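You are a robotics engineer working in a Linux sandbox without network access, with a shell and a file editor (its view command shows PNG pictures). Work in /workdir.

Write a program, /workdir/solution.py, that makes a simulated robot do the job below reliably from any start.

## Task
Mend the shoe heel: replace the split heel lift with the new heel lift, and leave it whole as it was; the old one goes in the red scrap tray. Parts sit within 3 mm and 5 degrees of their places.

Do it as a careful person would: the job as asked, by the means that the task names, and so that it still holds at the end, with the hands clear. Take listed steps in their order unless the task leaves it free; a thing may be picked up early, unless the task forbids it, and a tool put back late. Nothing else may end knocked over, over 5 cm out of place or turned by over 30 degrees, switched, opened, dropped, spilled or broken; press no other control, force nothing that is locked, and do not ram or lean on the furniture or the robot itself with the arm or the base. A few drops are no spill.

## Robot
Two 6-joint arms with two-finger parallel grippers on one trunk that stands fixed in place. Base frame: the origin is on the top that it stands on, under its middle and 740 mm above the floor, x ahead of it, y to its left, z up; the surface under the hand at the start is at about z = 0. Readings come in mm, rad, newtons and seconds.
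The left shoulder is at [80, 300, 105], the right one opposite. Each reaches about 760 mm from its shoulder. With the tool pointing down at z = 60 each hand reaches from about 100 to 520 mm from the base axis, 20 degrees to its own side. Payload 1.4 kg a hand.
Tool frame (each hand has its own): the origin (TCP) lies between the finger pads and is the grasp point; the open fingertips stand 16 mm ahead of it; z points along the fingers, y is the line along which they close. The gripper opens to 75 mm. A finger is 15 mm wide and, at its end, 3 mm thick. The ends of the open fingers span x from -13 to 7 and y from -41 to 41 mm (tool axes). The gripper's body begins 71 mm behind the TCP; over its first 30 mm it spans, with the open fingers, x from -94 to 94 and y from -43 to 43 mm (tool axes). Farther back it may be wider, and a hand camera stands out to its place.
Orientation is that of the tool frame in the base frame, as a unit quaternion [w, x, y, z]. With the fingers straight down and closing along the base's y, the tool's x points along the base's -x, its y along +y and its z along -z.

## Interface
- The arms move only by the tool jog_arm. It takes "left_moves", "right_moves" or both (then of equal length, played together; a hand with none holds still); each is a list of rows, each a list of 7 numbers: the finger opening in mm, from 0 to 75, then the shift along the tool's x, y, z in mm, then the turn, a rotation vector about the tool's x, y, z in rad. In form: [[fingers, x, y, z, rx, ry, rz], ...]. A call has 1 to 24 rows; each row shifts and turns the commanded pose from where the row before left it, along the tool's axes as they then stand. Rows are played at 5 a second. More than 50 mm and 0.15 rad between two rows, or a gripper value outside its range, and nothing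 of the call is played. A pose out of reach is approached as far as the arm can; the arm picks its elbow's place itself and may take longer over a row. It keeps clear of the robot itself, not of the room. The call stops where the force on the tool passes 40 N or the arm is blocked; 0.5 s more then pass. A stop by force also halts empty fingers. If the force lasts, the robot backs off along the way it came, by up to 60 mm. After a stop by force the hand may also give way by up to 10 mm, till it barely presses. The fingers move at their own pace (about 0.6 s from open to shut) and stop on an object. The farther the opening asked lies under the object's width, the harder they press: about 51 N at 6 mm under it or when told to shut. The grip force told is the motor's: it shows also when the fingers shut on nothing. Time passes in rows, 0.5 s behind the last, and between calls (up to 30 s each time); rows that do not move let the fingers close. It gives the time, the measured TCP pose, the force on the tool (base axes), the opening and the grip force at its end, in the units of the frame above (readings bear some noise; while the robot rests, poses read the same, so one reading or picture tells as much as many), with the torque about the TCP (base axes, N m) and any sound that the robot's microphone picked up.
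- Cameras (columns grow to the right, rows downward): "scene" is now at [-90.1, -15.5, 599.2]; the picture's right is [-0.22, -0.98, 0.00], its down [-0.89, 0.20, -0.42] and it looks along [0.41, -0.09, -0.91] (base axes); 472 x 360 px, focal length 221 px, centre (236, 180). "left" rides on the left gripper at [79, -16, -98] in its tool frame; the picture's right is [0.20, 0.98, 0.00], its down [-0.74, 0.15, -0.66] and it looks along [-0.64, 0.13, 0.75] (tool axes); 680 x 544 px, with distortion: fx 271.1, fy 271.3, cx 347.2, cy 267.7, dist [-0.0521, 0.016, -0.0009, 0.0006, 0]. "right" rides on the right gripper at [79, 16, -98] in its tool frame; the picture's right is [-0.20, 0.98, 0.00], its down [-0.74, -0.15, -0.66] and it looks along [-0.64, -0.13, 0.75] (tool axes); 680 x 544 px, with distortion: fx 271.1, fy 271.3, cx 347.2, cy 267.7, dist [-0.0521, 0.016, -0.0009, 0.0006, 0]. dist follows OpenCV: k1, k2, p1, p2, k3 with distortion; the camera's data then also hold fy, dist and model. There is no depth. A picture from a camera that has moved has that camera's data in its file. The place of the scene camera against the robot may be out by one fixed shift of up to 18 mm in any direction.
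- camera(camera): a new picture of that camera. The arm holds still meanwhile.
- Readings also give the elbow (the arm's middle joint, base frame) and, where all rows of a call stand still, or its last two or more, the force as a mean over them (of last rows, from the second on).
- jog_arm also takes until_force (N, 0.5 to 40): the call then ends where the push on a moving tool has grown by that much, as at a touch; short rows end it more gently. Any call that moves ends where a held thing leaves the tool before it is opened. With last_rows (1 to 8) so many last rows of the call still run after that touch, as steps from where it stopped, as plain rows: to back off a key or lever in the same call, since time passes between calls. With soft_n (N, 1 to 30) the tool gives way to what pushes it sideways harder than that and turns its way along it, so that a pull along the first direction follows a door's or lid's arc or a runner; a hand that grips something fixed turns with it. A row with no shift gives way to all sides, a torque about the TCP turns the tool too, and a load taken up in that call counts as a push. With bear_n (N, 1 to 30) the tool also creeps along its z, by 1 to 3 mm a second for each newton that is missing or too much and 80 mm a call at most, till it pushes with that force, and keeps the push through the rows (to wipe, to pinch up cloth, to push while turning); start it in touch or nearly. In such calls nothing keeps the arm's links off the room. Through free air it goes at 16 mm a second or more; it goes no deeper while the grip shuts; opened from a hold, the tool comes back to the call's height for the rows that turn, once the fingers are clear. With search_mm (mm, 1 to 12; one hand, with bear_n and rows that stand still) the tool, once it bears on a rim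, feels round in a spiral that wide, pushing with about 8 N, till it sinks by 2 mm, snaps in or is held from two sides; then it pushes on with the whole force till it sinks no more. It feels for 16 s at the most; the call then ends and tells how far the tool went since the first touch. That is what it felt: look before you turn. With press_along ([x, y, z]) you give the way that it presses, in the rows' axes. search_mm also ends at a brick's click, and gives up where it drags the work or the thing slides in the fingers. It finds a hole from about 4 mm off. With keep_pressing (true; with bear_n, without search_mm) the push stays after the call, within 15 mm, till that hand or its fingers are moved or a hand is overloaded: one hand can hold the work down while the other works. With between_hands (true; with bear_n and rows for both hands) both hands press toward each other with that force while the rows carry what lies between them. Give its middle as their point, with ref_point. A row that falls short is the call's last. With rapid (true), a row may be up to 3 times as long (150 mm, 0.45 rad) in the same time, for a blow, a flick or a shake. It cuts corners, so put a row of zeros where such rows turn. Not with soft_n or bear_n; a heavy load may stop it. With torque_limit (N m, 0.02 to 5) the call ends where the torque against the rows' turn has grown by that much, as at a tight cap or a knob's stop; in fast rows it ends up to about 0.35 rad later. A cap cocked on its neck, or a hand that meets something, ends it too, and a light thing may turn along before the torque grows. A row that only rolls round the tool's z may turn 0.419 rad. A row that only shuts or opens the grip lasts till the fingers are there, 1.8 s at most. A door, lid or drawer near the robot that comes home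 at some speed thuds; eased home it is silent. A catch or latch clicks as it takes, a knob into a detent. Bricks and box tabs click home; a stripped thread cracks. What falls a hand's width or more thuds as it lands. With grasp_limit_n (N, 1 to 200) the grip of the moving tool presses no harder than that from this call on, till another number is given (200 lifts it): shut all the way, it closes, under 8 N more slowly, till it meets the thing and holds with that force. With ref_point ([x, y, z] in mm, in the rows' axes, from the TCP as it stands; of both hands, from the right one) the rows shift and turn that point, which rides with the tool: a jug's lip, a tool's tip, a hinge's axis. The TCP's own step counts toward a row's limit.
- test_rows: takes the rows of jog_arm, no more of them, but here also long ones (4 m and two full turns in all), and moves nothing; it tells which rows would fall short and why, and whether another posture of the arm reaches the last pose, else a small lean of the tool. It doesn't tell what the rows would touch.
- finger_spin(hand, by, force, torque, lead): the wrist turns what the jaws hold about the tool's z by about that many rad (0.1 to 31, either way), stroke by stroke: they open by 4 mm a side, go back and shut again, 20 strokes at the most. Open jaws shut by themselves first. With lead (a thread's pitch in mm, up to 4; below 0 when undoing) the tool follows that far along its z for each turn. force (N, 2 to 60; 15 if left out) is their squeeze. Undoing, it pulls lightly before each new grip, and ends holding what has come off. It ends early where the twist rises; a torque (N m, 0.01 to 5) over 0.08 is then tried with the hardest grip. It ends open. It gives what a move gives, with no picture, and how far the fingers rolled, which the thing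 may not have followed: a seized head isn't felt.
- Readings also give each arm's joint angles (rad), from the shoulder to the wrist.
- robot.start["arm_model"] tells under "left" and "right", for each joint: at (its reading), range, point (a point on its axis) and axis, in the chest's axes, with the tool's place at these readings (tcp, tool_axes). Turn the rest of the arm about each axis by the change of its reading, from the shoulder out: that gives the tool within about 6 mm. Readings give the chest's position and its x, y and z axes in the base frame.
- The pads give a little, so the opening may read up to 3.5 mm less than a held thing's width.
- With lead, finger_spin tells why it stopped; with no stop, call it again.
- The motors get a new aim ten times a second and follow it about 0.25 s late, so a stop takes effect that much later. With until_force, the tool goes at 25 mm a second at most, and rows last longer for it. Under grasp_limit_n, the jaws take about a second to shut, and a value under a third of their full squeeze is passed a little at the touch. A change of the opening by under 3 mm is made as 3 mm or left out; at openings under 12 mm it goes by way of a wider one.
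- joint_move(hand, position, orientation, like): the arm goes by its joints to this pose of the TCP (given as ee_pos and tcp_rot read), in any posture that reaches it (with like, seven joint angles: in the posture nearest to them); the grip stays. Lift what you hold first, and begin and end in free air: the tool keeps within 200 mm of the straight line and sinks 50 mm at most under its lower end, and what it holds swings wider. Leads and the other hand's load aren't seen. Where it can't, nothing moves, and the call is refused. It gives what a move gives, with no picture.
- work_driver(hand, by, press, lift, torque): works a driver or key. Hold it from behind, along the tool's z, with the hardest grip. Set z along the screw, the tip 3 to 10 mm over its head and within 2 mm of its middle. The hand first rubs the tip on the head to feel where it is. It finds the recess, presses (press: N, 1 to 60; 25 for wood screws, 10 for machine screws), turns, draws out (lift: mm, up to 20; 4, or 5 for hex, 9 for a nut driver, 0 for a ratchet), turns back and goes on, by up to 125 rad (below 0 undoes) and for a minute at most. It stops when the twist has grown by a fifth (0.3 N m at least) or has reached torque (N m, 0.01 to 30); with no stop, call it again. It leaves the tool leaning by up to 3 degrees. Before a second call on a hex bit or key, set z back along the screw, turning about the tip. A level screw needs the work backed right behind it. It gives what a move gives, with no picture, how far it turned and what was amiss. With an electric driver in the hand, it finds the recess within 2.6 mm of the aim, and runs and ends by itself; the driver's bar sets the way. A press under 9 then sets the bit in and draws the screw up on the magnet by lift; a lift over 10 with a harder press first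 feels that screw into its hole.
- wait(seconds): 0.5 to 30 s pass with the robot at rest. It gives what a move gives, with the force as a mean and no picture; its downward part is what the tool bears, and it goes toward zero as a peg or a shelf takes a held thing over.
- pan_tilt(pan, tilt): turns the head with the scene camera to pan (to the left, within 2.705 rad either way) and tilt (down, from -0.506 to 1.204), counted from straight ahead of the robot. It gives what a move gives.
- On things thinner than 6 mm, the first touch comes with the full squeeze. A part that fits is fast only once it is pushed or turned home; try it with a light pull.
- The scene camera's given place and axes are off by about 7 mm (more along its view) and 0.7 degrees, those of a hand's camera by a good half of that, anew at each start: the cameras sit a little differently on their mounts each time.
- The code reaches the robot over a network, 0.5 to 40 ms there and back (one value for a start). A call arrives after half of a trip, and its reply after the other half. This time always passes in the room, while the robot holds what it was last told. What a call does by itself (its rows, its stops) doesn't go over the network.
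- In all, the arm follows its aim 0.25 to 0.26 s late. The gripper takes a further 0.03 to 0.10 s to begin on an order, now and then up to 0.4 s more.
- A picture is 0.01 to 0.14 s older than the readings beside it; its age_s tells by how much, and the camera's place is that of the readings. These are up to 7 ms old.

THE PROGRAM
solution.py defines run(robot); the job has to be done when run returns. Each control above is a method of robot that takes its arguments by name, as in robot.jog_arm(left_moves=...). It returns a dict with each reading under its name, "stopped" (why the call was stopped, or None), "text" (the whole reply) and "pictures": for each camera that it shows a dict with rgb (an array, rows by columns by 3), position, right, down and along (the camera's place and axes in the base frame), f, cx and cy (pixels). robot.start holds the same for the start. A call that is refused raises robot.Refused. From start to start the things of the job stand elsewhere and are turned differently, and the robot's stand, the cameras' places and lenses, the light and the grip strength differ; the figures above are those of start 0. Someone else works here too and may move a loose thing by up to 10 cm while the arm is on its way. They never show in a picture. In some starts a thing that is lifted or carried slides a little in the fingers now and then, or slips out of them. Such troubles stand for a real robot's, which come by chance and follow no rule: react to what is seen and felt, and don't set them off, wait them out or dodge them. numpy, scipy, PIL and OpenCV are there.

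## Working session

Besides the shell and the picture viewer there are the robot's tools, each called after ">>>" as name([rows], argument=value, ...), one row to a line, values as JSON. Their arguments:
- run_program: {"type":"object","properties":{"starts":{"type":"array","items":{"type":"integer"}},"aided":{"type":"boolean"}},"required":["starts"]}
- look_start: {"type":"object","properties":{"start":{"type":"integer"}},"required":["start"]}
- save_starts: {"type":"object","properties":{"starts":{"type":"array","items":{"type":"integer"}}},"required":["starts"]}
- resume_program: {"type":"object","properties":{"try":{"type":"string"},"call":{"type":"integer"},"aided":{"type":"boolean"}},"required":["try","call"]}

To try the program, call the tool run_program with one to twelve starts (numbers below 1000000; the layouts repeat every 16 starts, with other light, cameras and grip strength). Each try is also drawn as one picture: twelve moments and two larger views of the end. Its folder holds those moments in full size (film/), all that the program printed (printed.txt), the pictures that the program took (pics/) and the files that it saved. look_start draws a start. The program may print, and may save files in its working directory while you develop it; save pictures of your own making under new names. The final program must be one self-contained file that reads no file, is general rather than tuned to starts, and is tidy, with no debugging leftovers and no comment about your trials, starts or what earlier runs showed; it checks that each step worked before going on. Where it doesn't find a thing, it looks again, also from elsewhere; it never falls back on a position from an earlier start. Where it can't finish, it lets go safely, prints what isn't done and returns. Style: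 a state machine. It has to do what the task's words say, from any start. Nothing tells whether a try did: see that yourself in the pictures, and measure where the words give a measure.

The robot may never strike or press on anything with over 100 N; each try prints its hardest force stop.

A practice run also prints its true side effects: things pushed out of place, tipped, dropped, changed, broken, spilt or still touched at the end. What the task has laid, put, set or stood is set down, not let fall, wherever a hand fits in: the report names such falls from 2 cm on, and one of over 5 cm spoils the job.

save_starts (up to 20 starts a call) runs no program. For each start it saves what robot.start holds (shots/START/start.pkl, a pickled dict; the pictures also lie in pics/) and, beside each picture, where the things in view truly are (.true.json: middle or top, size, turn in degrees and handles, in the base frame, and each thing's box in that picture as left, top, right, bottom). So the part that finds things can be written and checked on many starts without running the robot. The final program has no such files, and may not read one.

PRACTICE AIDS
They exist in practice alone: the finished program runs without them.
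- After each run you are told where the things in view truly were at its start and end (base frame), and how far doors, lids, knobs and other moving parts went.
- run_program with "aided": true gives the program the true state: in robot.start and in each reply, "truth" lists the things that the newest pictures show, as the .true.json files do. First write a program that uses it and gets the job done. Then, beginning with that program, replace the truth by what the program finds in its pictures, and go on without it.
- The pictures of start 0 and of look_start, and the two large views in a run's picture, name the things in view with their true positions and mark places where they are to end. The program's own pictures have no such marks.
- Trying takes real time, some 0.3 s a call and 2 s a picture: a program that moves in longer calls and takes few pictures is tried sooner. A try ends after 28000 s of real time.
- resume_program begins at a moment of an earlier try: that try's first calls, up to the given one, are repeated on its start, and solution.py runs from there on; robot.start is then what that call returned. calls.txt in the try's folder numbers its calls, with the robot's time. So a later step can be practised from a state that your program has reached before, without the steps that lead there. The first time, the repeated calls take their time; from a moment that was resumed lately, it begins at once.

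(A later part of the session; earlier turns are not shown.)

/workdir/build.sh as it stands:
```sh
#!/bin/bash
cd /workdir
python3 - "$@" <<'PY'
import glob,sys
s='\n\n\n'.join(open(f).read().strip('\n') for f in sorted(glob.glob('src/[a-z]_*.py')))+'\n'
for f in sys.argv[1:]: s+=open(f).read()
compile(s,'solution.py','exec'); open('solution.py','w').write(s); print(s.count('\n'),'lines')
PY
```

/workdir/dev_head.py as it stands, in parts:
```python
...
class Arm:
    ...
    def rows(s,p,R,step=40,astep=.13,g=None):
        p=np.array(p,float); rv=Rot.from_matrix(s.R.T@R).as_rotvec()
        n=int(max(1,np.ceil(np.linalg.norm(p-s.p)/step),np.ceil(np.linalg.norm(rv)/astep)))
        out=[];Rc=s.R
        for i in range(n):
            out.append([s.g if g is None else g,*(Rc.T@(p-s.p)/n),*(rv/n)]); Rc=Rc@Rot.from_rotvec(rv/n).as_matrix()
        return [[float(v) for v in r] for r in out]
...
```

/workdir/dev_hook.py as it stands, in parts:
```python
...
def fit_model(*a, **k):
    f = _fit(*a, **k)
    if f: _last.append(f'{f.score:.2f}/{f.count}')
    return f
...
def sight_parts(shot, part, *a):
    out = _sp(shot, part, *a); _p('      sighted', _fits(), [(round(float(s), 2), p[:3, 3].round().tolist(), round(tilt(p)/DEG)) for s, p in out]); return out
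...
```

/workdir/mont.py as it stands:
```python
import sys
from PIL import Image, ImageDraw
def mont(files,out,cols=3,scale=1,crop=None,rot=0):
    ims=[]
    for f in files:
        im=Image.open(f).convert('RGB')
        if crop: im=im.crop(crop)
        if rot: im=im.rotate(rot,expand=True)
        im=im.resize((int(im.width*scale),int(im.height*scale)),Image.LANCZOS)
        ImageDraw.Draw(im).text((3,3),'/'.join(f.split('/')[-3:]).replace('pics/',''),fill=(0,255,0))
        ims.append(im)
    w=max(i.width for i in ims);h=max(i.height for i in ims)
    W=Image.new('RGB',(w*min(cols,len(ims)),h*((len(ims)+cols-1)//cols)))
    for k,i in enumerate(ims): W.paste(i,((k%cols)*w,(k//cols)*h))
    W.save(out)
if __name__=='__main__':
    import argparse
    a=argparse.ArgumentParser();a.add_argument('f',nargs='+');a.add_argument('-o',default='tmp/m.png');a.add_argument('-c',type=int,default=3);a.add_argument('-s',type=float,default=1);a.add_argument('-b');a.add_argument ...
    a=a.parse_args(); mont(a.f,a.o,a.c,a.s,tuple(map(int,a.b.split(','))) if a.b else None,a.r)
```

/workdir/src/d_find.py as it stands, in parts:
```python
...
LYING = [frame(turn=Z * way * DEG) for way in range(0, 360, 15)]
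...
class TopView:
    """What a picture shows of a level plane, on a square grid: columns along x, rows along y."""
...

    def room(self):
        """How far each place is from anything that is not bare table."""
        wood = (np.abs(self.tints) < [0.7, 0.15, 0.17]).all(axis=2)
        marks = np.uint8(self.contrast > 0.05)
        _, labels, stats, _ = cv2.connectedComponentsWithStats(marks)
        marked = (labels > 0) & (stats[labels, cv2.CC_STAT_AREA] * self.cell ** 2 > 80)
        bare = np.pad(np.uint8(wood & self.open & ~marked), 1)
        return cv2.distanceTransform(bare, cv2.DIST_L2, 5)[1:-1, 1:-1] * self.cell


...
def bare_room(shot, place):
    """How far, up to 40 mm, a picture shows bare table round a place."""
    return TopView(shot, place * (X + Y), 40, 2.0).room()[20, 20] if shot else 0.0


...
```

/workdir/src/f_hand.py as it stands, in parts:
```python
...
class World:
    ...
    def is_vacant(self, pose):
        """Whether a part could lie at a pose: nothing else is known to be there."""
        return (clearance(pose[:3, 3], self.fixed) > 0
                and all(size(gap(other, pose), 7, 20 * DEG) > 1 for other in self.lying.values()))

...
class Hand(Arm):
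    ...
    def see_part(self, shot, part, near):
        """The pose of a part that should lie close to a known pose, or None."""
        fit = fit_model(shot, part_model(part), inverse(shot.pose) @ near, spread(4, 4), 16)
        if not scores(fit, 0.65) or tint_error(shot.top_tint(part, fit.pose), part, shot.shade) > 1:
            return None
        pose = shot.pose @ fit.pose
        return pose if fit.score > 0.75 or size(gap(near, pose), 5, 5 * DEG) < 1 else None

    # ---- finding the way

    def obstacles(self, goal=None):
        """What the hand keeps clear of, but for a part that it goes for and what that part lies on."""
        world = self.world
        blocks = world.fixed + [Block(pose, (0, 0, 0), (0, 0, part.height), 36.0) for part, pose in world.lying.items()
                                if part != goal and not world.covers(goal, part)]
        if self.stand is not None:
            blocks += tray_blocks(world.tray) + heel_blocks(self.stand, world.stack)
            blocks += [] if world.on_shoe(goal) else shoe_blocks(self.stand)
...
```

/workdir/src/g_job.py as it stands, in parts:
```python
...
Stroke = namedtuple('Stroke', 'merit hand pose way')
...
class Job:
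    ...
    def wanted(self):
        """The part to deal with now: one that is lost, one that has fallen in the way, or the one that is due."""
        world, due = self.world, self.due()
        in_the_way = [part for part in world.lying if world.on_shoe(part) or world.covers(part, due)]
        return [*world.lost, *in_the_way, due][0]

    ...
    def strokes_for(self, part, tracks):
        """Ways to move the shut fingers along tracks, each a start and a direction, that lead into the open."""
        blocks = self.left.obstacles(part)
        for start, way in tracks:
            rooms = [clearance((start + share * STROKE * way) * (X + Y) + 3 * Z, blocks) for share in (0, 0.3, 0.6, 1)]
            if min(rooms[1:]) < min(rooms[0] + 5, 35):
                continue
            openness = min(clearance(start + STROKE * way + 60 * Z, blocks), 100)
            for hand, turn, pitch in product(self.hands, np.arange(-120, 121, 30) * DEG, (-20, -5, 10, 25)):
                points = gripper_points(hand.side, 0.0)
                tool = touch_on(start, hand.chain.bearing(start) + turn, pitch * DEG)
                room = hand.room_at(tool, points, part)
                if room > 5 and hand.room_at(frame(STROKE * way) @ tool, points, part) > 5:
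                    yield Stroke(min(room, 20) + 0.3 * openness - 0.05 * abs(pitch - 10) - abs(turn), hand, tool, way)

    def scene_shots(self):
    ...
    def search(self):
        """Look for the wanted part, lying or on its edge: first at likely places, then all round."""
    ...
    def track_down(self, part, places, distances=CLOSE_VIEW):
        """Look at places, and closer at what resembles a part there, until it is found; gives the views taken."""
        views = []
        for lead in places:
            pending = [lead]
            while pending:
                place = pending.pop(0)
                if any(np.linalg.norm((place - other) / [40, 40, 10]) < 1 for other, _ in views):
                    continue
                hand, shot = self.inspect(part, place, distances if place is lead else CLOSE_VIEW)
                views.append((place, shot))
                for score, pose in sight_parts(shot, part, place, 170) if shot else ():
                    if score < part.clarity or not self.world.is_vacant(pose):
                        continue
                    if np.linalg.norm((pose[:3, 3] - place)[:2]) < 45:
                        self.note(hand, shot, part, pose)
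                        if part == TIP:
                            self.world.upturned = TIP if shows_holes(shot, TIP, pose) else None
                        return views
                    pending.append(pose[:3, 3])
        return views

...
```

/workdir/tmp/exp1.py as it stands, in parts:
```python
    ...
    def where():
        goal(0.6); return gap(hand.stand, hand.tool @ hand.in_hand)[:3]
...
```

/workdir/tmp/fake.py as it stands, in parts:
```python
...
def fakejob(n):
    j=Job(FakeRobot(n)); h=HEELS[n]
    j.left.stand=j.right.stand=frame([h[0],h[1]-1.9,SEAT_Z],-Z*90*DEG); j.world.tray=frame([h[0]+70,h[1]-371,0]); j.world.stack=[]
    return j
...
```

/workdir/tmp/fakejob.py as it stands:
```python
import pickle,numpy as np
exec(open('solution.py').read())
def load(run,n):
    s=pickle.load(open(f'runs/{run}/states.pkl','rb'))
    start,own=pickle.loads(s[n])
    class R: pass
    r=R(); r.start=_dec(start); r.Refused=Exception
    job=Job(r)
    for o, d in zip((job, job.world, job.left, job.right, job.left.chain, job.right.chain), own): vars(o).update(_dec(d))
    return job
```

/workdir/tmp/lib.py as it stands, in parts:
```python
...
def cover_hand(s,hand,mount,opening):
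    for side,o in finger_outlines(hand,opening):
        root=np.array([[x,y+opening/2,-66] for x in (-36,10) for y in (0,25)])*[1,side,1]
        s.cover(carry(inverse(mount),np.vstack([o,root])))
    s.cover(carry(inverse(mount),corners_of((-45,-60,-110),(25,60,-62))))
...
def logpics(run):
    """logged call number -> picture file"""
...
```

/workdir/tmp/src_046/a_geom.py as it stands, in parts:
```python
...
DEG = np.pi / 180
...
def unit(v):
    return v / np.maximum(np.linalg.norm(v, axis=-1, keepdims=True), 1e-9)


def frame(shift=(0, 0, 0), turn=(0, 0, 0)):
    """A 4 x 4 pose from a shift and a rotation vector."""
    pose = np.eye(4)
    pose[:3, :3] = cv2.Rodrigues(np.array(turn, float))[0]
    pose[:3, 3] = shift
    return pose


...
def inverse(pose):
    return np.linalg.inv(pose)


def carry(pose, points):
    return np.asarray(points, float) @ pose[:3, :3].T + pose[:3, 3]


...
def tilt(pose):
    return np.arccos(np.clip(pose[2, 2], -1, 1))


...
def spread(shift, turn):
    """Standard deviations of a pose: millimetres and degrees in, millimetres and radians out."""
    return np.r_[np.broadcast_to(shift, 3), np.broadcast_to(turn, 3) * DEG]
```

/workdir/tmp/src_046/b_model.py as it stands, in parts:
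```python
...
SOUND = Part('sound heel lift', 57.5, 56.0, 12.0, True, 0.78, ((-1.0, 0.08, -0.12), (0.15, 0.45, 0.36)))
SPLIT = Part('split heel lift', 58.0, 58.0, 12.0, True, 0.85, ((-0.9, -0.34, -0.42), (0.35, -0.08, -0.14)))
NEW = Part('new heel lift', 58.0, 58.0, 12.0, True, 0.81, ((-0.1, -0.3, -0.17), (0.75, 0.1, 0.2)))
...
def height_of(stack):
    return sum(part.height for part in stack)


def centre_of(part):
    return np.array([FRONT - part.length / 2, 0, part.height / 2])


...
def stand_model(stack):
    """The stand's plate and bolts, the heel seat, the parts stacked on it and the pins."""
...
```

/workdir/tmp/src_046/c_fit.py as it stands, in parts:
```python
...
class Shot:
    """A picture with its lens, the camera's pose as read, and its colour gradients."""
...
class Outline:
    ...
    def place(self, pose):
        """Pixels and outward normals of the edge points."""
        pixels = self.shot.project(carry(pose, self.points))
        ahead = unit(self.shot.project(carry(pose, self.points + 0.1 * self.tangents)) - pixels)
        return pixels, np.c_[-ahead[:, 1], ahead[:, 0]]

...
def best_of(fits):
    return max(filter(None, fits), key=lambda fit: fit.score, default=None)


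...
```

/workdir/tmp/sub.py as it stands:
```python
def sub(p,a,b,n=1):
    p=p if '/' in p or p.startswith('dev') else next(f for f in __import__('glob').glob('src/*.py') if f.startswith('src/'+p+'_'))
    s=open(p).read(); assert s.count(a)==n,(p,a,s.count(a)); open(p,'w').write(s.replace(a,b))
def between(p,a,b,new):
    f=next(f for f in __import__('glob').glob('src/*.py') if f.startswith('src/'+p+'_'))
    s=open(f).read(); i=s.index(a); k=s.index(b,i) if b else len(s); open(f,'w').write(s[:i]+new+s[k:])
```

View /workdir/runs/050_start168/film/07_205s.png

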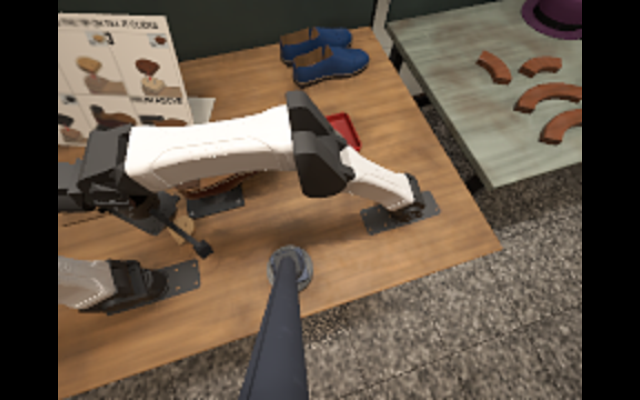

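```bash
cd /workdir && python3 - <<'E'
exec(open('tmp/sub.py').read())
sub('d','''    def room(self):
        """How far each place is from anything that is not bare table."""''','''    def room(self, unseen_is_bare=False):
        """How far each place is from anything that is not bare table."""''')
sub('d','bare = np.pad(np.uint8(wood & self.open & ~marked), 1)','bare = np.pad(np.uint8(np.where(self.open, wood & ~marked, unseen_is_bare)), 1)')
sub('d','''    """How far, up to 40 mm, a picture shows bare table round a place."""
    return TopView(shot, place * (X + Y), 40, 2.0).room()[20, 20] if shot else 0.0''','''    """How far, up to 30 mm, a place on the table is from anything else that a picture shows."""
    return TopView(shot, place * (X + Y), 30, 2.0).room(unseen_is_bare=True)[15, 15] if shot else 0.0''')
sub('g','''                    yield Stroke(min(room, 20) + 0.3 * openness - 0.05 * abs(pitch - 10) - abs(turn), hand, tool, way)
''','''                    strain = 0.05 * abs(pitch - 10) + abs(turn) + 0.03 * np.linalg.norm(start - hand.chain.foot)
                    yield Stroke(min(room, 20) + 0.3 * openness - strain, hand, tool, way)
''')
sub('f','''    # ---- finding the way
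''','''    def is_top_of_heel(self, shot, part, pose):
        """Whether what looks like a part at a pose is only the top of the heel, which has the same outline."""
        eye, top = shot.pose[:3, 3], carry(self.stand, Z * height_of(self.world.stack))
        return np.linalg.norm(np.cross(top - eye, unit(carry(pose, Z * part.height) - eye))) < 3

    # ---- finding the way
''')
sub('g','''                    if score < part.clarity or not self.world.is_vacant(pose):
''','''                    if score < part.clarity or not self.world.is_vacant(pose) or hand.is_top_of_heel(shot, part, pose):
''')
E
awk 'length>120{print FILENAME": "FNR}' src/*.py; ./build.sh dev_hook.py; cat > tmp/t.py <<'E'
exec(open('tmp/lib.py').read())
exec(open('tmp/fakejob.py').read())
def shot_of(job,f):
    side=f.split('_')[-1][:-4]; h=getattr(job,side); s=Shot(vis.load(f),shade=1.0); cover_hand(s,side,h.mount,75); return h,s
for run,n,part in [('050_start172',155,NEW),('050_start169',52,SOUND),('050_start170',85,SPLIT),('048_start167',175,SOUND)]:
    job=load(run,n); p=logpics(run)
    for k in [k for k in p if n<k<n+(25 if '172' in run else 5)]:
        h,s=shot_of(job,p[k]); st0=h.stand
        # picture poses lack the trim: measure the stand in this picture both ways
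        a=fit_model(s,stand_model(job.world.stack),inverse(s.pose)@st0,spread(8,[4,4,3]),24)
        b=fit_model(s,stand_model(job.world.stack+[part]),inverse(s.pose)@st0,spread(8,[4,4,3]),24)
        stand=s.pose@best_of([a,b]).pose
        for sc,pose in sight_parts(s,part,carry(stand,Z*height_of(job.world.stack)),170)[:1]:
            eye=s.pose[:3,3]
            d=[np.linalg.norm(np.cross(carry(s.pose@f.pose,Z*height_of(job.world.stack))-eye,unit(carry(pose,Z*part.height)-eye))) for f in (a,b)]
            print(run,k,'stand',round(a.score,2),round(b.score,2),'part',round(sc,2),'ray',np.round(d,1))
for run,n in [('050_start168',118),('050_start173',99),('049_start161',189),('050_start171',83),('050_start175',258)]:
    job=load(run,n); p=logpics(run); part=job.wanted(); k=min(k for k in p if k>n); h,s=shot_of(job,p[k])
    tool=h.chain; 
    top=carry(job.world.lying[part],centre_of(part)+Z*part.height/2)
    f=sight_parts(s,part,top*[1,1,0],80)
    if f: s.pose=job.world.lying[part]@inverse(f[0][1])@s.pose if tilt(job.world.lying[part])<.05 else frame((job.world.lying[part]-f[0][1])[:3,3])@s.pose
    tracks=[(top+12*t[:3,0],t[:3,0]) for t in LYING[::2]]
    best={}
    for st in job.strokes_for(part,tracks):
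        b=bare_room(s,top+80*st.way); key=(st.hand.side,round(np.arctan2(st.way[1],st.way[0])/DEG))
        best[key]=max(best.get(key,(-99,0)),(round(float(st.merit+b),1),round(float(b))))
    print(run,top.round(),sorted(best.items(),key=lambda kv:-kv[1][0])[:5])
E
python3 - < tmp/t.py
```

```text
1859 lines
050_start172 157 stand 0.91 0.69 part 0.91 ray [0.3 0.8]
050_start172 159 stand 0.9 0.57 part 0.86 ray [0.4 3.1]
050_start172 161 stand 0.9 0.58 part 0.89 ray [0.3 7.7]
050_start172 170 stand 0.89 0.68 part 0.87 ray [0.5 7.7]
050_start172 179 stand 0.9 0.68 part 0.91 ray [0.2 7.9]
050_start169 54 stand 0.7 0.57 part 0.94 ray [ 0.7 10.5]
050_start170 87 stand 0.78 0.96 part 0.94 ray [3.7 7.5]
050_start170 89 stand 0.73 0.94 part 0.94 ray [4.1 8.2]
048_start167 177 stand 0.77 0.96 part 0.97 ray [7.9 7.9]
048_start167 179 stand 0.56 0.96 part 0.96 ray [0.4 8.3]
050_start168 [166. 218.  15.] [(('left', 60), (72.8, 32)), (('left', -120), (68.2, 32)), (('left', -150), (63.2, 28)), (('left', 30), (62.9, 32)), (('right', -120), (58.4, 32))]
050_start173 [313.  23.  16.] [(('right', -30), (66.6, 32)), (('left', 0), (65.8, 32)), (('left', 30), (65.4, 32)), (('left', -30), (63.1, 32)), (('right', 0), (57.5, 32))]
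049_start161 [311. 261.   9.] [(('left', 150), (64.9, 23)), (('left', 180), (61.9, 32)), (('left', 90), (46.3, 4)), (('left', 120), (44.6, 2)), (('left', 60), (39.4, 10))]
050_start171 [378. -85.  10.] [(('right', -30), (69.8, 32)), (('right', 0), (69.7, 32)), (('right', 30), (69.6, 32)), (('right', -60), (69.2, 32)), (('right', 60), (69.1, 32))]
050_start175 [298. 449.  23.] [(('left', 90), (73.4, 32)), (('left', 60), (71.8, 32)), (('left', 120), (69.2, 32)), (('left', 150), (68.9, 32)), (('left', 30), (65.5, 32))]
```

```bash
cd /workdir && rm -rf tmp/src_051 && cp -r src tmp/src_051 && ./build.sh dev_hook.py tmp/drop_hook.py
```

```text
1877 lines
```

>>> run_program(starts=[168,172,176,177,178,179,180,181], aided=true)

```text
start 168: the program ran to its end; ended at 403 s after 266 calls; force stops 0; side effects: none; picture: runs/051_start168/film.png
truly, at the start (base frame, mm): new heel lift middle [171.0, 220.0, 12.0], turned 117.0 degrees; sound heel lift middle [250.0, 171.0, 120.0], turned -90.0 degrees; rubber heel tip middle [250.0, 170.0, 132.0], turned -90.0 degrees; split heel lift middle [250.0, 171.0, 108.0], turned -90.0 degrees; red scrap tray top [320.0, -200.0, 4.0], turned -90.0 degrees; leaflet middle [551.0, 323.0, 133.0], turned -109.0 degrees; red scrap tray middle [320.0, -200.0, 15.0], turned -90.0 degrees; lift board middle [310.0, 400.0, 8.0], turned -90.0 degrees; mended loafer middle [578.0, -287.0, 44.0], turned -82.0 degrees; narrow heel lift middle [312.0, 450.0, 22.0], turned 0.0 degrees; mended loafer middle [682.0, -273.0, 44.0], turned -82.0 degrees
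truly, at the end (base frame, mm): new heel lift middle [250.0, 171.0, 108.0], turned -90.0 degrees; sound heel lift middle [250.0, 171.0, 120.0], turned -90.0 degrees; rubber heel tip middle [250.0, 170.0, 132.0], turned -90.0 degrees; split heel lift middle [320.0, -198.0, 10.0], turned -162.0 degrees; red scrap tray top [320.0, -200.0, 4.0], turned -90.0 degrees; narrow heel lift middle [312.0, 450.0, 22.0], turned 0.0 degrees; lift board middle [310.0, 400.0, 8.0], turned -90.0 degrees
park: the rubber heel tip slipped out of the fingers
scrap: the split heel lift slipped out of the fingers
draw_out: the new heel lift is not where it was
The heel is mended and the split lift lies in the tray.
survey:rubber#0 take_off:rubber#10 park:rubber#25 [DROP [184. 569.  64.] -> [([202.0, 560.0, 6.0], 63, 0)]]! recover:rubber#32 search:rubber#35 take_off:sound#37 park:sound#48 take_off:split#58 scrap:split#80 [DROP [ 308. -210.   42.] -> [([318.0, -203.0, 10.0], -163, 0)]]! recover:split#90 search:split#93 pick_up:split#95 scrap:split#106 pick_up:new#119 draw_out:new#122! recover:new#127 pick_up:new#130 search:new#132 pick_up:new#141 draw_out:new#143 pick_up:new#154 put_on:new#165 pick_up:sound#184 put_on:sound#196 pick_up:rubber#215 put_on:rubber#229 press_home:#249 finish:#262

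start 172: the program ran to its end; ended at 664 s after 403 calls; force stops 0; side effects: none; picture: runs/051_start172/film.png
truly, at the start (base frame, mm): new heel lift middle [248.0, 52.0, 6.0], turned 112.0 degrees; sound heel lift middle [200.0, -29.0, 120.0], turned -90.0 degrees; rubber heel tip middle [200.0, -30.0, 132.0], turned -90.0 degrees; split heel lift middle [200.0, -29.0, 108.0], turned -90.0 degrees; red scrap tray top [270.0, -400.0, 4.0], turned -90.0 degrees; leaflet middle [526.0, 205.0, 133.0], turned -95.0 degrees; narrow heel lift middle [262.0, 250.0, 22.0], turned 0.0 degrees; lift board middle [260.0, 200.0, 8.0], turned -90.0 degrees; red scrap tray middle [270.0, -400.0, 15.0], turned -90.0 degrees; mended loafer middle [528.0, -487.0, 44.0], turned -82.0 degrees; mended loafer middle [632.0, -473.0, 44.0], turned -82.0 degrees
truly, at the end (base frame, mm): new heel lift middle [201.0, -29.0, 108.0], turned -90.0 degrees; sound heel lift middle [200.0, -29.0, 120.0], turned -90.0 degrees; rubber heel tip middle [200.0, -30.0, 132.0], turned -90.0 degrees; split heel lift middle [270.0, -406.0, 10.0], turned 149.0 degrees; red scrap tray top [270.0, -400.0, 4.0], turned -90.0 degrees; red scrap tray middle [270.0, -400.0, 15.0], turned -90.0 degrees
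park: the sound heel lift slipped out of the fingers
park: the new heel lift slipped out of the fingers
park: the new heel lift slipped out of the fingers
park: the new heel lift slipped out of the fingers
park: the new heel lift slipped out of the fingers
draw_out: the new heel lift is not where it was
put_on: the sound heel lift missed the pins
The heel is mended and the split lift lies in the tray.
survey:rubber#0 take_off:rubber#10 park:rubber#27 take_off:sound#38 park:sound#55 [DROP [377. 338.  76.] -> [([365.0, 292.0, 6.0], -15, 0)]]! recover:sound#59 search:sound#62 take_off:split#64 scrap:split#79 pick_up:new#92 park:new#107! recover:new#111 search:new#114 pick_up:new#119 park:new#134 [DROP [298. -64. 112.] -> [([295.0, -42.0, 6.0], 62, 0)]]! recover:new#140 search:new#143 pick_up:new#148 park:new#174 [DROP [302. -53. 120.] -> [([298.0, -52.0, 6.0], 49, 0)]]! recover:new#178 search:new#181 pick_up:new#186 park:new#198 [DROP [330. -22.  85.] -> [([294.0, -52.0, 6.0], 49, 0)]]! recover:new#202 search:new#205 pick_up:new#207 draw_out:new#209! recover:new#217 pick_up:new#220 draw_out:new#226 pick_up:new#241 park:new#261 pick_up:new#275 put_on:new#286 pick_up:sound#303 put_on:sound#316! recover:sound#327 put_on:sound#329 pick_up:rubber#352 put_on:rubber#364 press_home:#384 finish:#399

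start 176: the program ran to its end; ended at 1518 s after 775 calls; force stops 0; side effects: heel split was dropped, not set down; picture: runs/051_start176/film.png
truly, at the start (base frame, mm): new heel lift middle [407.0, 247.0, 6.0], turned 49.0 degrees; sound heel lift middle [250.0, 71.0, 120.0], turned -90.0 degrees; rubber heel tip middle [250.0, 70.0, 132.0], turned -90.0 degrees; split heel lift middle [250.0, 71.0, 108.0], turned -90.0 degrees; red scrap tray top [320.0, -300.0, 4.0], turned -90.0 degrees; red scrap tray middle [320.0, -300.0, 15.0], turned -90.0 degrees; narrow heel lift middle [312.0, 350.0, 22.0], turned 0.0 degrees; lift board middle [310.0, 300.0, 8.0], turned -90.0 degrees; leaflet middle [608.0, 265.0, 133.0], turned -88.0 degrees; mended loafer middle [578.0, -387.0, 44.0], turned -82.0 degrees; mended loafer middle [682.0, -373.0, 44.0], turned -82.0 degrees
truly, at the end (base frame, mm): new heel lift middle [250.0, 70.0, 108.0], turned -91.0 degrees; sound heel lift middle [250.0, 70.0, 120.0], turned -90.0 degrees; rubber heel tip middle [352.0, 341.0, 22.0], turned 1.0 degrees; split heel lift middle [317.0, -304.0, 10.0], turned 178.0 degrees; red scrap tray top [320.0, -302.0, 4.0], turned -90.0 degrees; narrow heel lift middle [307.0, 351.0, 22.0], turned -4.0 degrees
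scrap: the split heel lift slipped out of the fingers
put_on: the new heel lift slipped out of the fingers
put_on: the new heel lift slipped out of the fingers
put_on: the rubber heel tip slipped out of the fingers
search: the rubber heel tip is nowhere to be seen
search: the rubber heel tip is nowhere to be seen
pick_up: the rubber heel tip is not where it was
search: the rubber heel tip is nowhere to be seen
search: the rubber heel tip is nowhere to be seen
search: the rubber heel tip is nowhere to be seen
Not done: put the rubber heel tip on; press the tip home; check the mended heel.
survey:rubber#0 take_off:rubber#10 park:rubber#26 take_off:sound#36 park:sound#50 take_off:split#60 scrap:split#80 [DROP [ 310. -300.  143.] -> [([311.0, -306.0, 10.0], -179, 0)]]! recover:split#86 search:split#89 pick_up:split#91 scrap:split#102 pick_up:new#115 put_on:new#127 [DROP [376. 198.  76.] -> [([388.0, 218.0, 6.0], 24, 0)]]! recover:new#131 search:new#134 pick_up:new#136 put_on:new#147 [DROP [346. 155.  82.] -> [([344.0, 155.0, 6.0], -20, 0)]]! recover:new#151 search:new#154 pick_up:new#156 put_on:new#167 pick_up:sound#180 put_on:sound#192 pick_up:rubber#212 put_on:rubber#226 [DROP [363. 305.  76.] -> [([352.0, 341.0, 22.0], 1, 39)]]! recover:rubber#230 search:rubber#233! recover:rubber#317 search:rubber#320! recover:rubber#408 search:rubber#411 pick_up:rubber#491! recover:rubber#495 pick_up:rubber#498 search:rubber#500! recover:rubber#583 search:rubber#586! recover:rubber#674 search:rubber#677! recover:rubber#768 recover:rubber#771

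start 177: the program ran to its end; ended at 463 s after 335 calls; force stops 0; side effects: none; picture: runs/051_start177/film.png
truly, at the start (base frame, mm): new heel lift middle [216.0, 308.0, 6.0], turned 168.0 degrees; sound heel lift middle [250.0, 171.0, 120.0], turned -90.0 degrees; rubber heel tip middle [250.0, 170.0, 132.0], turned -90.0 degrees; split heel lift middle [250.0, 171.0, 108.0], turned -90.0 degrees; red scrap tray top [320.0, -200.0, 4.0], turned -90.0 degrees; red scrap tray middle [320.0, -200.0, 15.0], turned -90.0 degrees; mended loafer middle [578.0, -287.0, 44.0], turned -82.0 degrees; lift board middle [310.0, 400.0, 8.0], turned -90.0 degrees; narrow heel lift middle [312.0, 450.0, 22.0], turned 0.0 degrees; leaflet middle [518.0, 473.0, 133.0], turned -98.0 degrees; mended loafer middle [682.0, -273.0, 44.0], turned -82.0 degrees
truly, at the end (base frame, mm): new heel lift middle [250.0, 171.0, 108.0], turned -90.0 degrees; sound heel lift middle [250.0, 171.0, 120.0], turned -90.0 degrees; rubber heel tip middle [250.0, 170.0, 132.0], turned -90.0 degrees; split heel lift middle [322.0, -201.0, 10.0], turned -161.0 degrees; red scrap tray top [320.0, -200.0, 4.0], turned -90.0 degrees; narrow heel lift middle [312.0, 450.0, 22.0], turned 0.0 degrees; lift board middle [310.0, 400.0, 8.0], turned -90.0 degrees
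take_off: the rubber heel tip slipped out of the fingers
park: the sound heel lift slipped out of the fingers
take_off: the fingers did not close on the split heel lift
scrap: the split heel lift slipped out of the fingers
park: the new heel lift slipped out of the fingers
park: the new heel lift slipped out of the fingers
The heel is mended and the split lift lies in the tray.
survey:rubber#0 take_off:rubber#10! recover:rubber#20 search:rubber#23 take_off:rubber#25 park:rubber#36 take_off:sound#47 park:sound#59 [DROP [193. 545. 150.] -> [([215.0, 521.0, 12.0], 55, 13)]]! recover:sound#64 search:sound#67 take_off:split#69! recover:split#87 take_off:split#90 scrap:split#110 [DROP [ 303. -211.  110.] -> [([306.0, -205.0, 10.0], -158, 0)]]! recover:split#117 search:split#120 pick_up:split#122 scrap:split#133 pick_up:new#146 park:new#160 [DROP [117. 587.  79.] -> [([132.0, 586.0, 6.0], -151, 0)]]! recover:new#166 search:new#169 pick_up:new#171 draw_out:new#173 pick_up:new#184 park:new#195 [DROP [107. 585.  79.] -> [([124.0, 582.0, 6.0], -155, 0)]]! recover:new#202 search:new#205 pick_up:new#207 draw_out:new#209 pick_up:new#220 put_on:new#231 pick_up:sound#246 put_on:sound#266 pick_up:rubber#284 put_on:rubber#300 press_home:#318 finish:#331

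start 178: the program ran to its end; ended at 365 s after 273 calls; force stops 0; side effects: none; picture: runs/051_start178/film.png
truly, at the start (base frame, mm): new heel lift middle [195.0, 198.0, 6.0], turned 155.0 degrees; sound heel lift middle [250.0, 71.0, 120.0], turned -90.0 degrees; rubber heel tip middle [250.0, 70.0, 132.0], turned -90.0 degrees; split heel lift middle [250.0, 71.0, 108.0], turned -90.0 degrees; red scrap tray top [320.0, -300.0, 4.0], turned -90.0 degrees; red scrap tray middle [320.0, -300.0, 15.0], turned -90.0 degrees; narrow heel lift middle [312.0, 350.0, 22.0], turned 0.0 degrees; lift board middle [310.0, 300.0, 8.0], turned -90.0 degrees; leaflet middle [607.0, 388.0, 133.0], turned -104.0 degrees; mended loafer middle [578.0, -387.0, 44.0], turned -82.0 degrees; mended loafer middle [682.0, -373.0, 44.0], turned -82.0 degrees
truly, at the end (base frame, mm): new heel lift middle [251.0, 71.0, 108.0], turned -90.0 degrees; sound heel lift middle [250.0, 71.0, 120.0], turned -90.0 degrees; rubber heel tip middle [250.0, 70.0, 132.0], turned -89.0 degrees; split heel lift middle [317.0, -303.0, 10.0], turned 179.0 degrees; red scrap tray top [320.0, -300.0, 4.0], turned -90.0 degrees; narrow heel lift middle [311.0, 351.0, 22.0], turned 0.0 degrees
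park: the rubber heel tip slipped out of the fingers
take_off: the split heel lift slipped out of the fingers
put_on: the sound heel lift slipped out of the fingers
put_on: the rubber heel tip slipped out of the fingers
The heel is mended and the split lift lies in the tray.
survey:rubber#0 take_off:rubber#10 park:rubber#26 [DROP [342. 359.  73.] -> [([349.0, 300.0, 16.0], -2, 17)]]! recover:rubber#30 search:rubber#33 take_off:sound#37 park:sound#48 take_off:split#58 [DROP [260.  59. 195.] -> [([250.0, 71.0, 108.0], -90, 0)]]! recover:split#81 search:split#84 pick_up:split#86 take_off:split#88 scrap:split#101 pick_up:new#114 park:new#126 pick_up:new#137 put_on:new#148 pick_up:sound#162 put_on:sound#174 [DROP [283. 500.  75.] -> [([252.0, 518.0, 6.0], 45, 0)]]! recover:sound#178 search:sound#181 pick_up:sound#183 put_on:sound#194 pick_up:rubber#210 put_on:rubber#221 [DROP [364. 290.  80.] -> [([354.0, 299.0, 14.0], -5, 17)]]! recover:rubber#225 search:rubber#228 pick_up:rubber#230 put_on:rubber#241 press_home:#256 finish:#269

start 179: the program ran to its end; ended at 512 s after 346 calls; force stops 0; side effects: none; picture: runs/051_start179/film.png
truly, at the start (base frame, mm): new heel lift middle [187.0, 155.0, 6.0], turned -6.0 degrees; sound heel lift middle [250.0, 71.0, 120.0], turned -90.0 degrees; rubber heel tip middle [250.0, 70.0, 132.0], turned -90.0 degrees; split heel lift middle [250.0, 71.0, 108.0], turned -90.0 degrees; red scrap tray top [320.0, -300.0, 4.0], turned -90.0 degrees; red scrap tray middle [320.0, -300.0, 15.0], turned -90.0 degrees; narrow heel lift middle [312.0, 350.0, 22.0], turned 0.0 degrees; lift board middle [310.0, 300.0, 8.0], turned -90.0 degrees; leaflet middle [588.0, 236.0, 133.0], turned -81.0 degrees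; mended loafer middle [578.0, -387.0, 44.0], turned -82.0 degrees; mended loafer middle [682.0, -373.0, 44.0], turned -82.0 degrees
truly, at the end (base frame, mm): new heel lift middle [250.0, 71.0, 108.0], turned -90.0 degrees; sound heel lift middle [251.0, 71.0, 120.0], turned -90.0 degrees; rubber heel tip middle [250.0, 70.0, 132.0], turned -89.0 degrees; split heel lift middle [319.0, -305.0, 10.0], turned -93.0 degrees; red scrap tray top [320.0, -300.0, 4.0], turned -90.0 degrees; narrow heel lift middle [312.0, 350.0, 22.0], turned 0.0 degrees
park: the rubber heel tip slipped out of the fingers
park: the sound heel lift slipped out of the fingers
scrap: the split heel lift slipped out of the fingers
turn_over: the rubber heel tip slipped out of the fingers
The heel is mended and the split lift lies in the tray.
survey:rubber#0 take_off:rubber#10 park:rubber#24 [DROP [179. 555. 147.] -> [([141.0, 537.0, 6.0], 139, 180)]]! recover:rubber#31 search:rubber#34 take_off:sound#38 park:sound#49 [DROP [230. 561.  67.] -> [([227.0, 560.0, 6.0], 60, 0)]]! recover:sound#56 search:sound#59 take_off:split#61 scrap:split#83 [DROP [ 338. -261.   78.] -> [([347.0, -172.0, 6.0], 171, 180)]]! recover:split#87 search:split#90 pick_up:split#94 scrap:split#106 pick_up:new#120 park:new#132 pick_up:new#143 put_on:new#154 pick_up:sound#168 put_on:sound#180 pick_up:rubber#203 turn_over:rubber#217 [DROP [179. 627. 100.] -> [([174.0, 600.0, 6.0], 108, 180)]]! recover:rubber#221 search:rubber#224 pick_up:rubber#226 park:rubber#237 pick_up:rubber#247 turn_over:rubber#262 pick_up:rubber#276 park:rubber#288 pick_up:rubber#298 put_on:rubber#309 press_home:#328 finish:#342

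start 180: the program ran to its end; ended at 363 s after 239 calls; force stops 0; side effects: none; picture: runs/051_start180/film.png
truly, at the start (base frame, mm): new heel lift middle [184.0, 164.0, 6.0], turned -144.0 degrees; sound heel lift middle [250.0, 71.0, 120.0], turned -90.0 degrees; rubber heel tip middle [250.0, 70.0, 132.0], turned -90.0 degrees; split heel lift middle [250.0, 71.0, 108.0], turned -90.0 degrees; red scrap tray top [320.0, -300.0, 4.0], turned -90.0 degrees; red scrap tray middle [320.0, -300.0, 15.0], turned -90.0 degrees; narrow heel lift middle [312.0, 350.0, 22.0], turned 0.0 degrees; lift board middle [310.0, 300.0, 8.0], turned -90.0 degrees; leaflet middle [585.0, 238.0, 133.0], turned -94.0 degrees; mended loafer middle [578.0, -387.0, 44.0], turned -82.0 degrees; mended loafer middle [682.0, -373.0, 44.0], turned -82.0 degrees
truly, at the end (base frame, mm): new heel lift middle [250.0, 71.0, 108.0], turned -89.0 degrees; sound heel lift middle [251.0, 70.0, 120.0], turned -90.0 degrees; rubber heel tip middle [250.0, 70.0, 132.0], turned -90.0 degrees; split heel lift middle [323.0, -297.0, 10.0], turned -180.0 degrees; red scrap tray top [320.0, -297.0, 4.0], turned -90.0 degrees; narrow heel lift middle [312.0, 350.0, 22.0], turned 0.0 degrees; lift board middle [310.0, 300.0, 8.0], turned -90.0 degrees
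park: the rubber heel tip slipped out of the fingers
scrap: the split heel lift slipped out of the fingers
put_on: the new heel lift missed the pins
The heel is mended and the split lift lies in the tray.
survey:rubber#0 take_off:rubber#10 park:rubber#25 [DROP [182. 559.  36.] -> [([200.0, 554.0, 6.0], 65, 0)]]! recover:rubber#34 search:rubber#37 take_off:sound#39 park:sound#50 take_off:split#60 scrap:split#80 [DROP [ 340. -211.  121.] -> [([348.0, -156.0, 6.0], -144, 0)]]! recover:split#84 search:split#87 pick_up:split#89 draw_out:split#91 pick_up:split#102 scrap:split#115 pick_up:new#128 put_on:new#141! recover:new#153 put_on:new#155 pick_up:sound#170 put_on:sound#182 pick_up:rubber#196 put_on:rubber#208 press_home:#222 finish:#235

start 181: the program ran to its end; ended at 415 s after 286 calls; force stops 0; side effects: none; picture: runs/051_start181/film.png
truly, at the start (base frame, mm): new heel lift middle [246.0, 182.0, 16.0], turned 16.0 degrees; sound heel lift middle [150.0, 21.0, 120.0], turned -90.0 degrees; rubber heel tip middle [150.0, 20.0, 132.0], turned -90.0 degrees; split heel lift middle [150.0, 21.0, 108.0], turned -90.0 degrees; red scrap tray top [220.0, -350.0, 4.0], turned -90.0 degrees; narrow heel lift middle [196.0, 294.0, 22.0], turned 6.0 degrees; lift board middle [199.0, 245.0, 8.0], turned -84.0 degrees; leaflet middle [475.0, 347.0, 133.0], turned -96.0 degrees; mended loafer middle [478.0, -437.0, 44.0], turned -82.0 degrees; red scrap tray middle [220.0, -350.0, 15.0], turned -90.0 degrees; mended loafer middle [582.0, -423.0, 44.0], turned -82.0 degrees
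truly, at the end (base frame, mm): new heel lift middle [151.0, 21.0, 108.0], turned -90.0 degrees; sound heel lift middle [150.0, 21.0, 120.0], turned -90.0 degrees; rubber heel tip middle [150.0, 20.0, 132.0], turned -90.0 degrees; split heel lift middle [218.0, -358.0, 10.0], turned -158.0 degrees; red scrap tray top [220.0, -350.0, 4.0], turned -90.0 degrees; red scrap tray middle [220.0, -350.0, 15.0], turned -90.0 degrees; narrow heel lift middle [196.0, 294.0, 22.0], turned 6.0 degrees; lift board middle [199.0, 245.0, 8.0], turned -84.0 degrees
put_on: the new heel lift slipped out of the fingers
park: the new heel lift slipped out of the fingers
put_on: the new heel lift slipped out of the fingers
put_on: the new heel lift slipped out of the fingers
The heel is mended and the split lift lies in the tray.
survey:rubber#0 take_off:rubber#10 park:rubber#28 take_off:sound#39 park:sound#52 take_off:split#64 scrap:split#80 pick_up:new#96 put_on:new#109 [DROP [197.  88. 116.] -> [([222.0, 101.0, 6.0], -45, 0)]]! recover:new#113 search:new#116 pick_up:new#118 park:new#129 [DROP [101. 576.  81.] -> [([125.0, 573.0, 6.0], 119, 0)]]! recover:new#136 search:new#139 pick_up:new#141 put_on:new#152 [DROP [320. 411.  82.] -> [([327.0, 413.0, 6.0], 46, 0)]]! recover:new#156 search:new#159 pick_up:new#161 put_on:new#172 [DROP [324. 372.  83.] -> [([338.0, 391.0, 6.0], 39, 0)]]! recover:new#176 search:new#179 pick_up:new#181 put_on:new#192 pick_up:sound#206 put_on:sound#220 pick_up:rubber#238 put_on:rubber#250 press_home:#269 finish:#282
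```

```bash
cd /workdir && python3 - <<'E'
import glob,re,os
n=0;rows=[]
for r in sorted(glob.glob('runs/*')):
    k=int(os.path.basename(r)[:3])
    if k<18 or not os.path.exists(r+'/log.txt'): continue
    L=open(r+'/log.txt').read().split('\n'); state='';t0=None
    for i,l in enumerate(L):
        if l.startswith('=='): state=l
        if 'the held thing left the tool' in l or ('slipped' in l and '!!' in l and not any('DROP' in x or 'held thing left' in x for x in L[i-4:i])):
            m=l if 'held thing' in l else L[i-1]
            pos=re.search(r'\[([^\]]*)\]',m)
            rows.append((os.path.basename(r),' '.join(state.split()[1:3]),pos and pos.group(1)))
for x in rows: print(*x)
E
ls runs/051_start176; cat > tmp/t.py <<'E'
exec(open('tmp/lib.py').read())
import mont
p=logpics('051_start176'); q=logpics('050_start175')
mont.mont([p[k] for k in p if 233<k<262 and 'left' in p[k]][:3]+[q[k] for k in q if 33<k<62 and 'left' in q[k]][:3],'tmp/m.png',3,0.7)
E
python3 - < tmp/t.py
```

```text
020_start6 park rubber 179.4, 563.7, 29.7
020_start6 park sound 102.2, 579.0, 31.9
027_start16 pick_up sound 282.4, 557.0, 61.3
027_start28 take_off split 198.2, -33.9, 171.6
027_start31 pick_up rubber 186.5, 565.1, 63.2
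028_start33 put_on new 289.9, 224.1, 181.6
028_start35 park new 263.0, 234.0, 123.0
028_start37 park rubber 306.1, 122.7, 193.9
028_start39 take_off rubber 201.6, 78.2, 158.8
030_start50 put_on sound 335.1, 152.8, 167.7
030_start54 pick_up new 363.5, 178.0, 61.7
030_start59 take_off rubber 249.8, 59.0, 189.9
031_start100 take_off rubber 246.5, 54.4, 170.5
031_start100 pick_up sound 106.8, 603.5, 68.7
031_start96 pick_up sound 281.2, 554.5, 59.9
031_start97 park rubber 299.4, 282.8, 181.8
033_start97 park new 226.4, 437.2, 79.0
036_start141 put_on rubber 347.1, 169.1, 86.1
036_start149 pick_up sound 99.4, 612.0, 72.6
038_start104 recover rubber 211.1, 585.8, 64.1
039_start154 park rubber 334.6, 198.3, 73.2
039_start159 park rubber 185.1, 568.6, 88.8
048_start167 put_on rubber 336.5, 340.2, 66.8
050_start168 park sound 87.8, 621.2, 32.9
050_start173 turn_over rubber 372.5, 185.6, 98.5
051_start172 park new 298.2, -55.0, 132.3
051_start177 take_off rubber 251.2, 169.6, 163.5
calls.txt
film
film.png
log.txt
pics
printed.txt
solution.py
states.pkl
```

View /workdir/tmp/m.png

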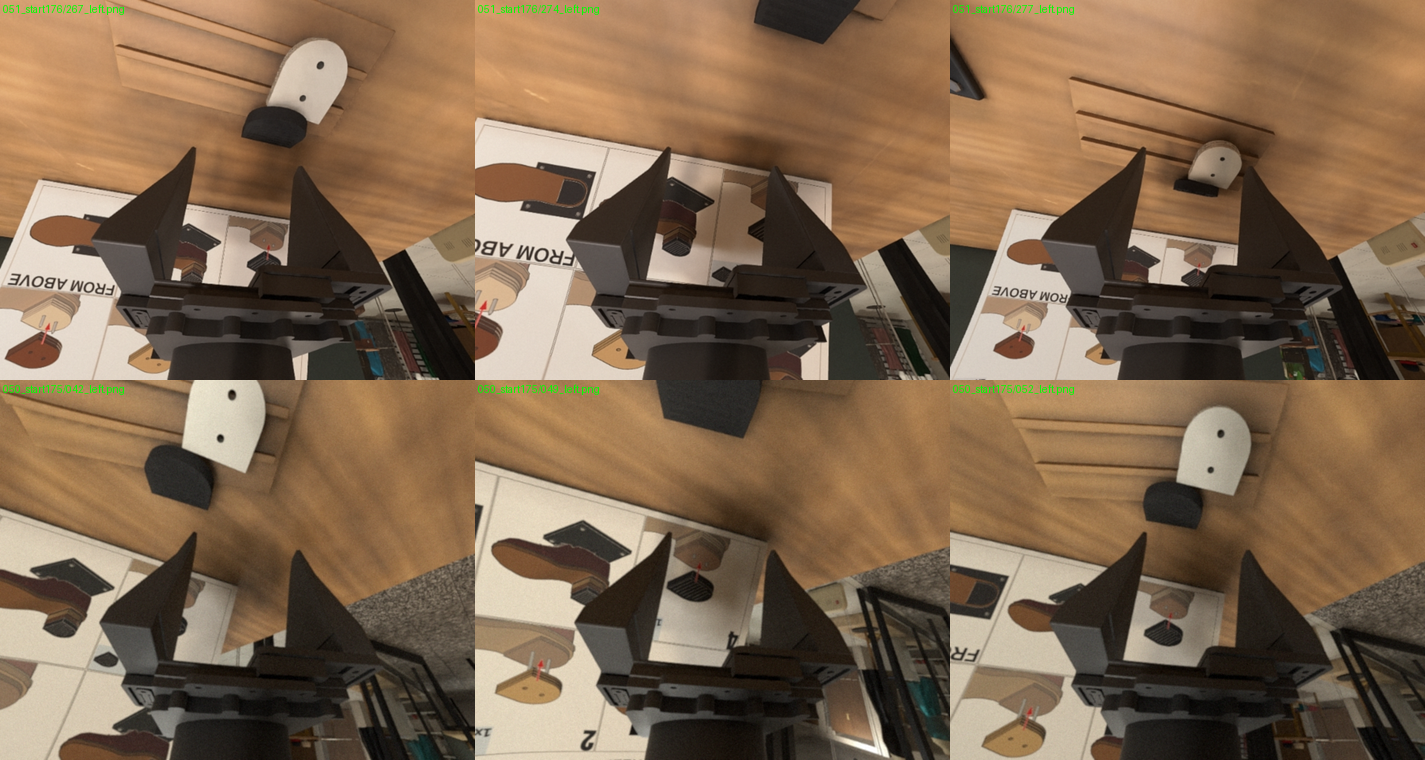

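```bash
cd /workdir && ls && ls src && diff -r src tmp/src_051 && echo same && wc -l src/*.py && cat build.sh
```

```text
ba.py
ba2.py
ba3.py
build.sh
col.py
data
dev_head.py
dev_hook.py
kin.py
lg.sh
lg2.sh
mont.py
pics
resume.sh
runs
shots
solution.py
src
start0
tmp
vis.py
a_geom.py
b_model.py
c_fit.py
d_find.py
e_arm.py
f_hand.py
g_job.py
same
   95 src/a_geom.py
  230 src/b_model.py
  200 src/c_fit.py
  167 src/d_find.py
  215 src/e_arm.py
  303 src/f_hand.py
  554 src/g_job.py
 1764 total
#!/bin/bash
cd /workdir
python3 - "$@" <<'PY'
import glob,sys
s='\n\n\n'.join(open(f).read().strip('\n') for f in sorted(glob.glob('src/[a-z]_*.py')))+'\n'
for f in sys.argv[1:]: s+=open(f).read()
compile(s,'solution.py','exec'); open('solution.py','w').write(s); print(s.count('\n'),'lines')
PY
```

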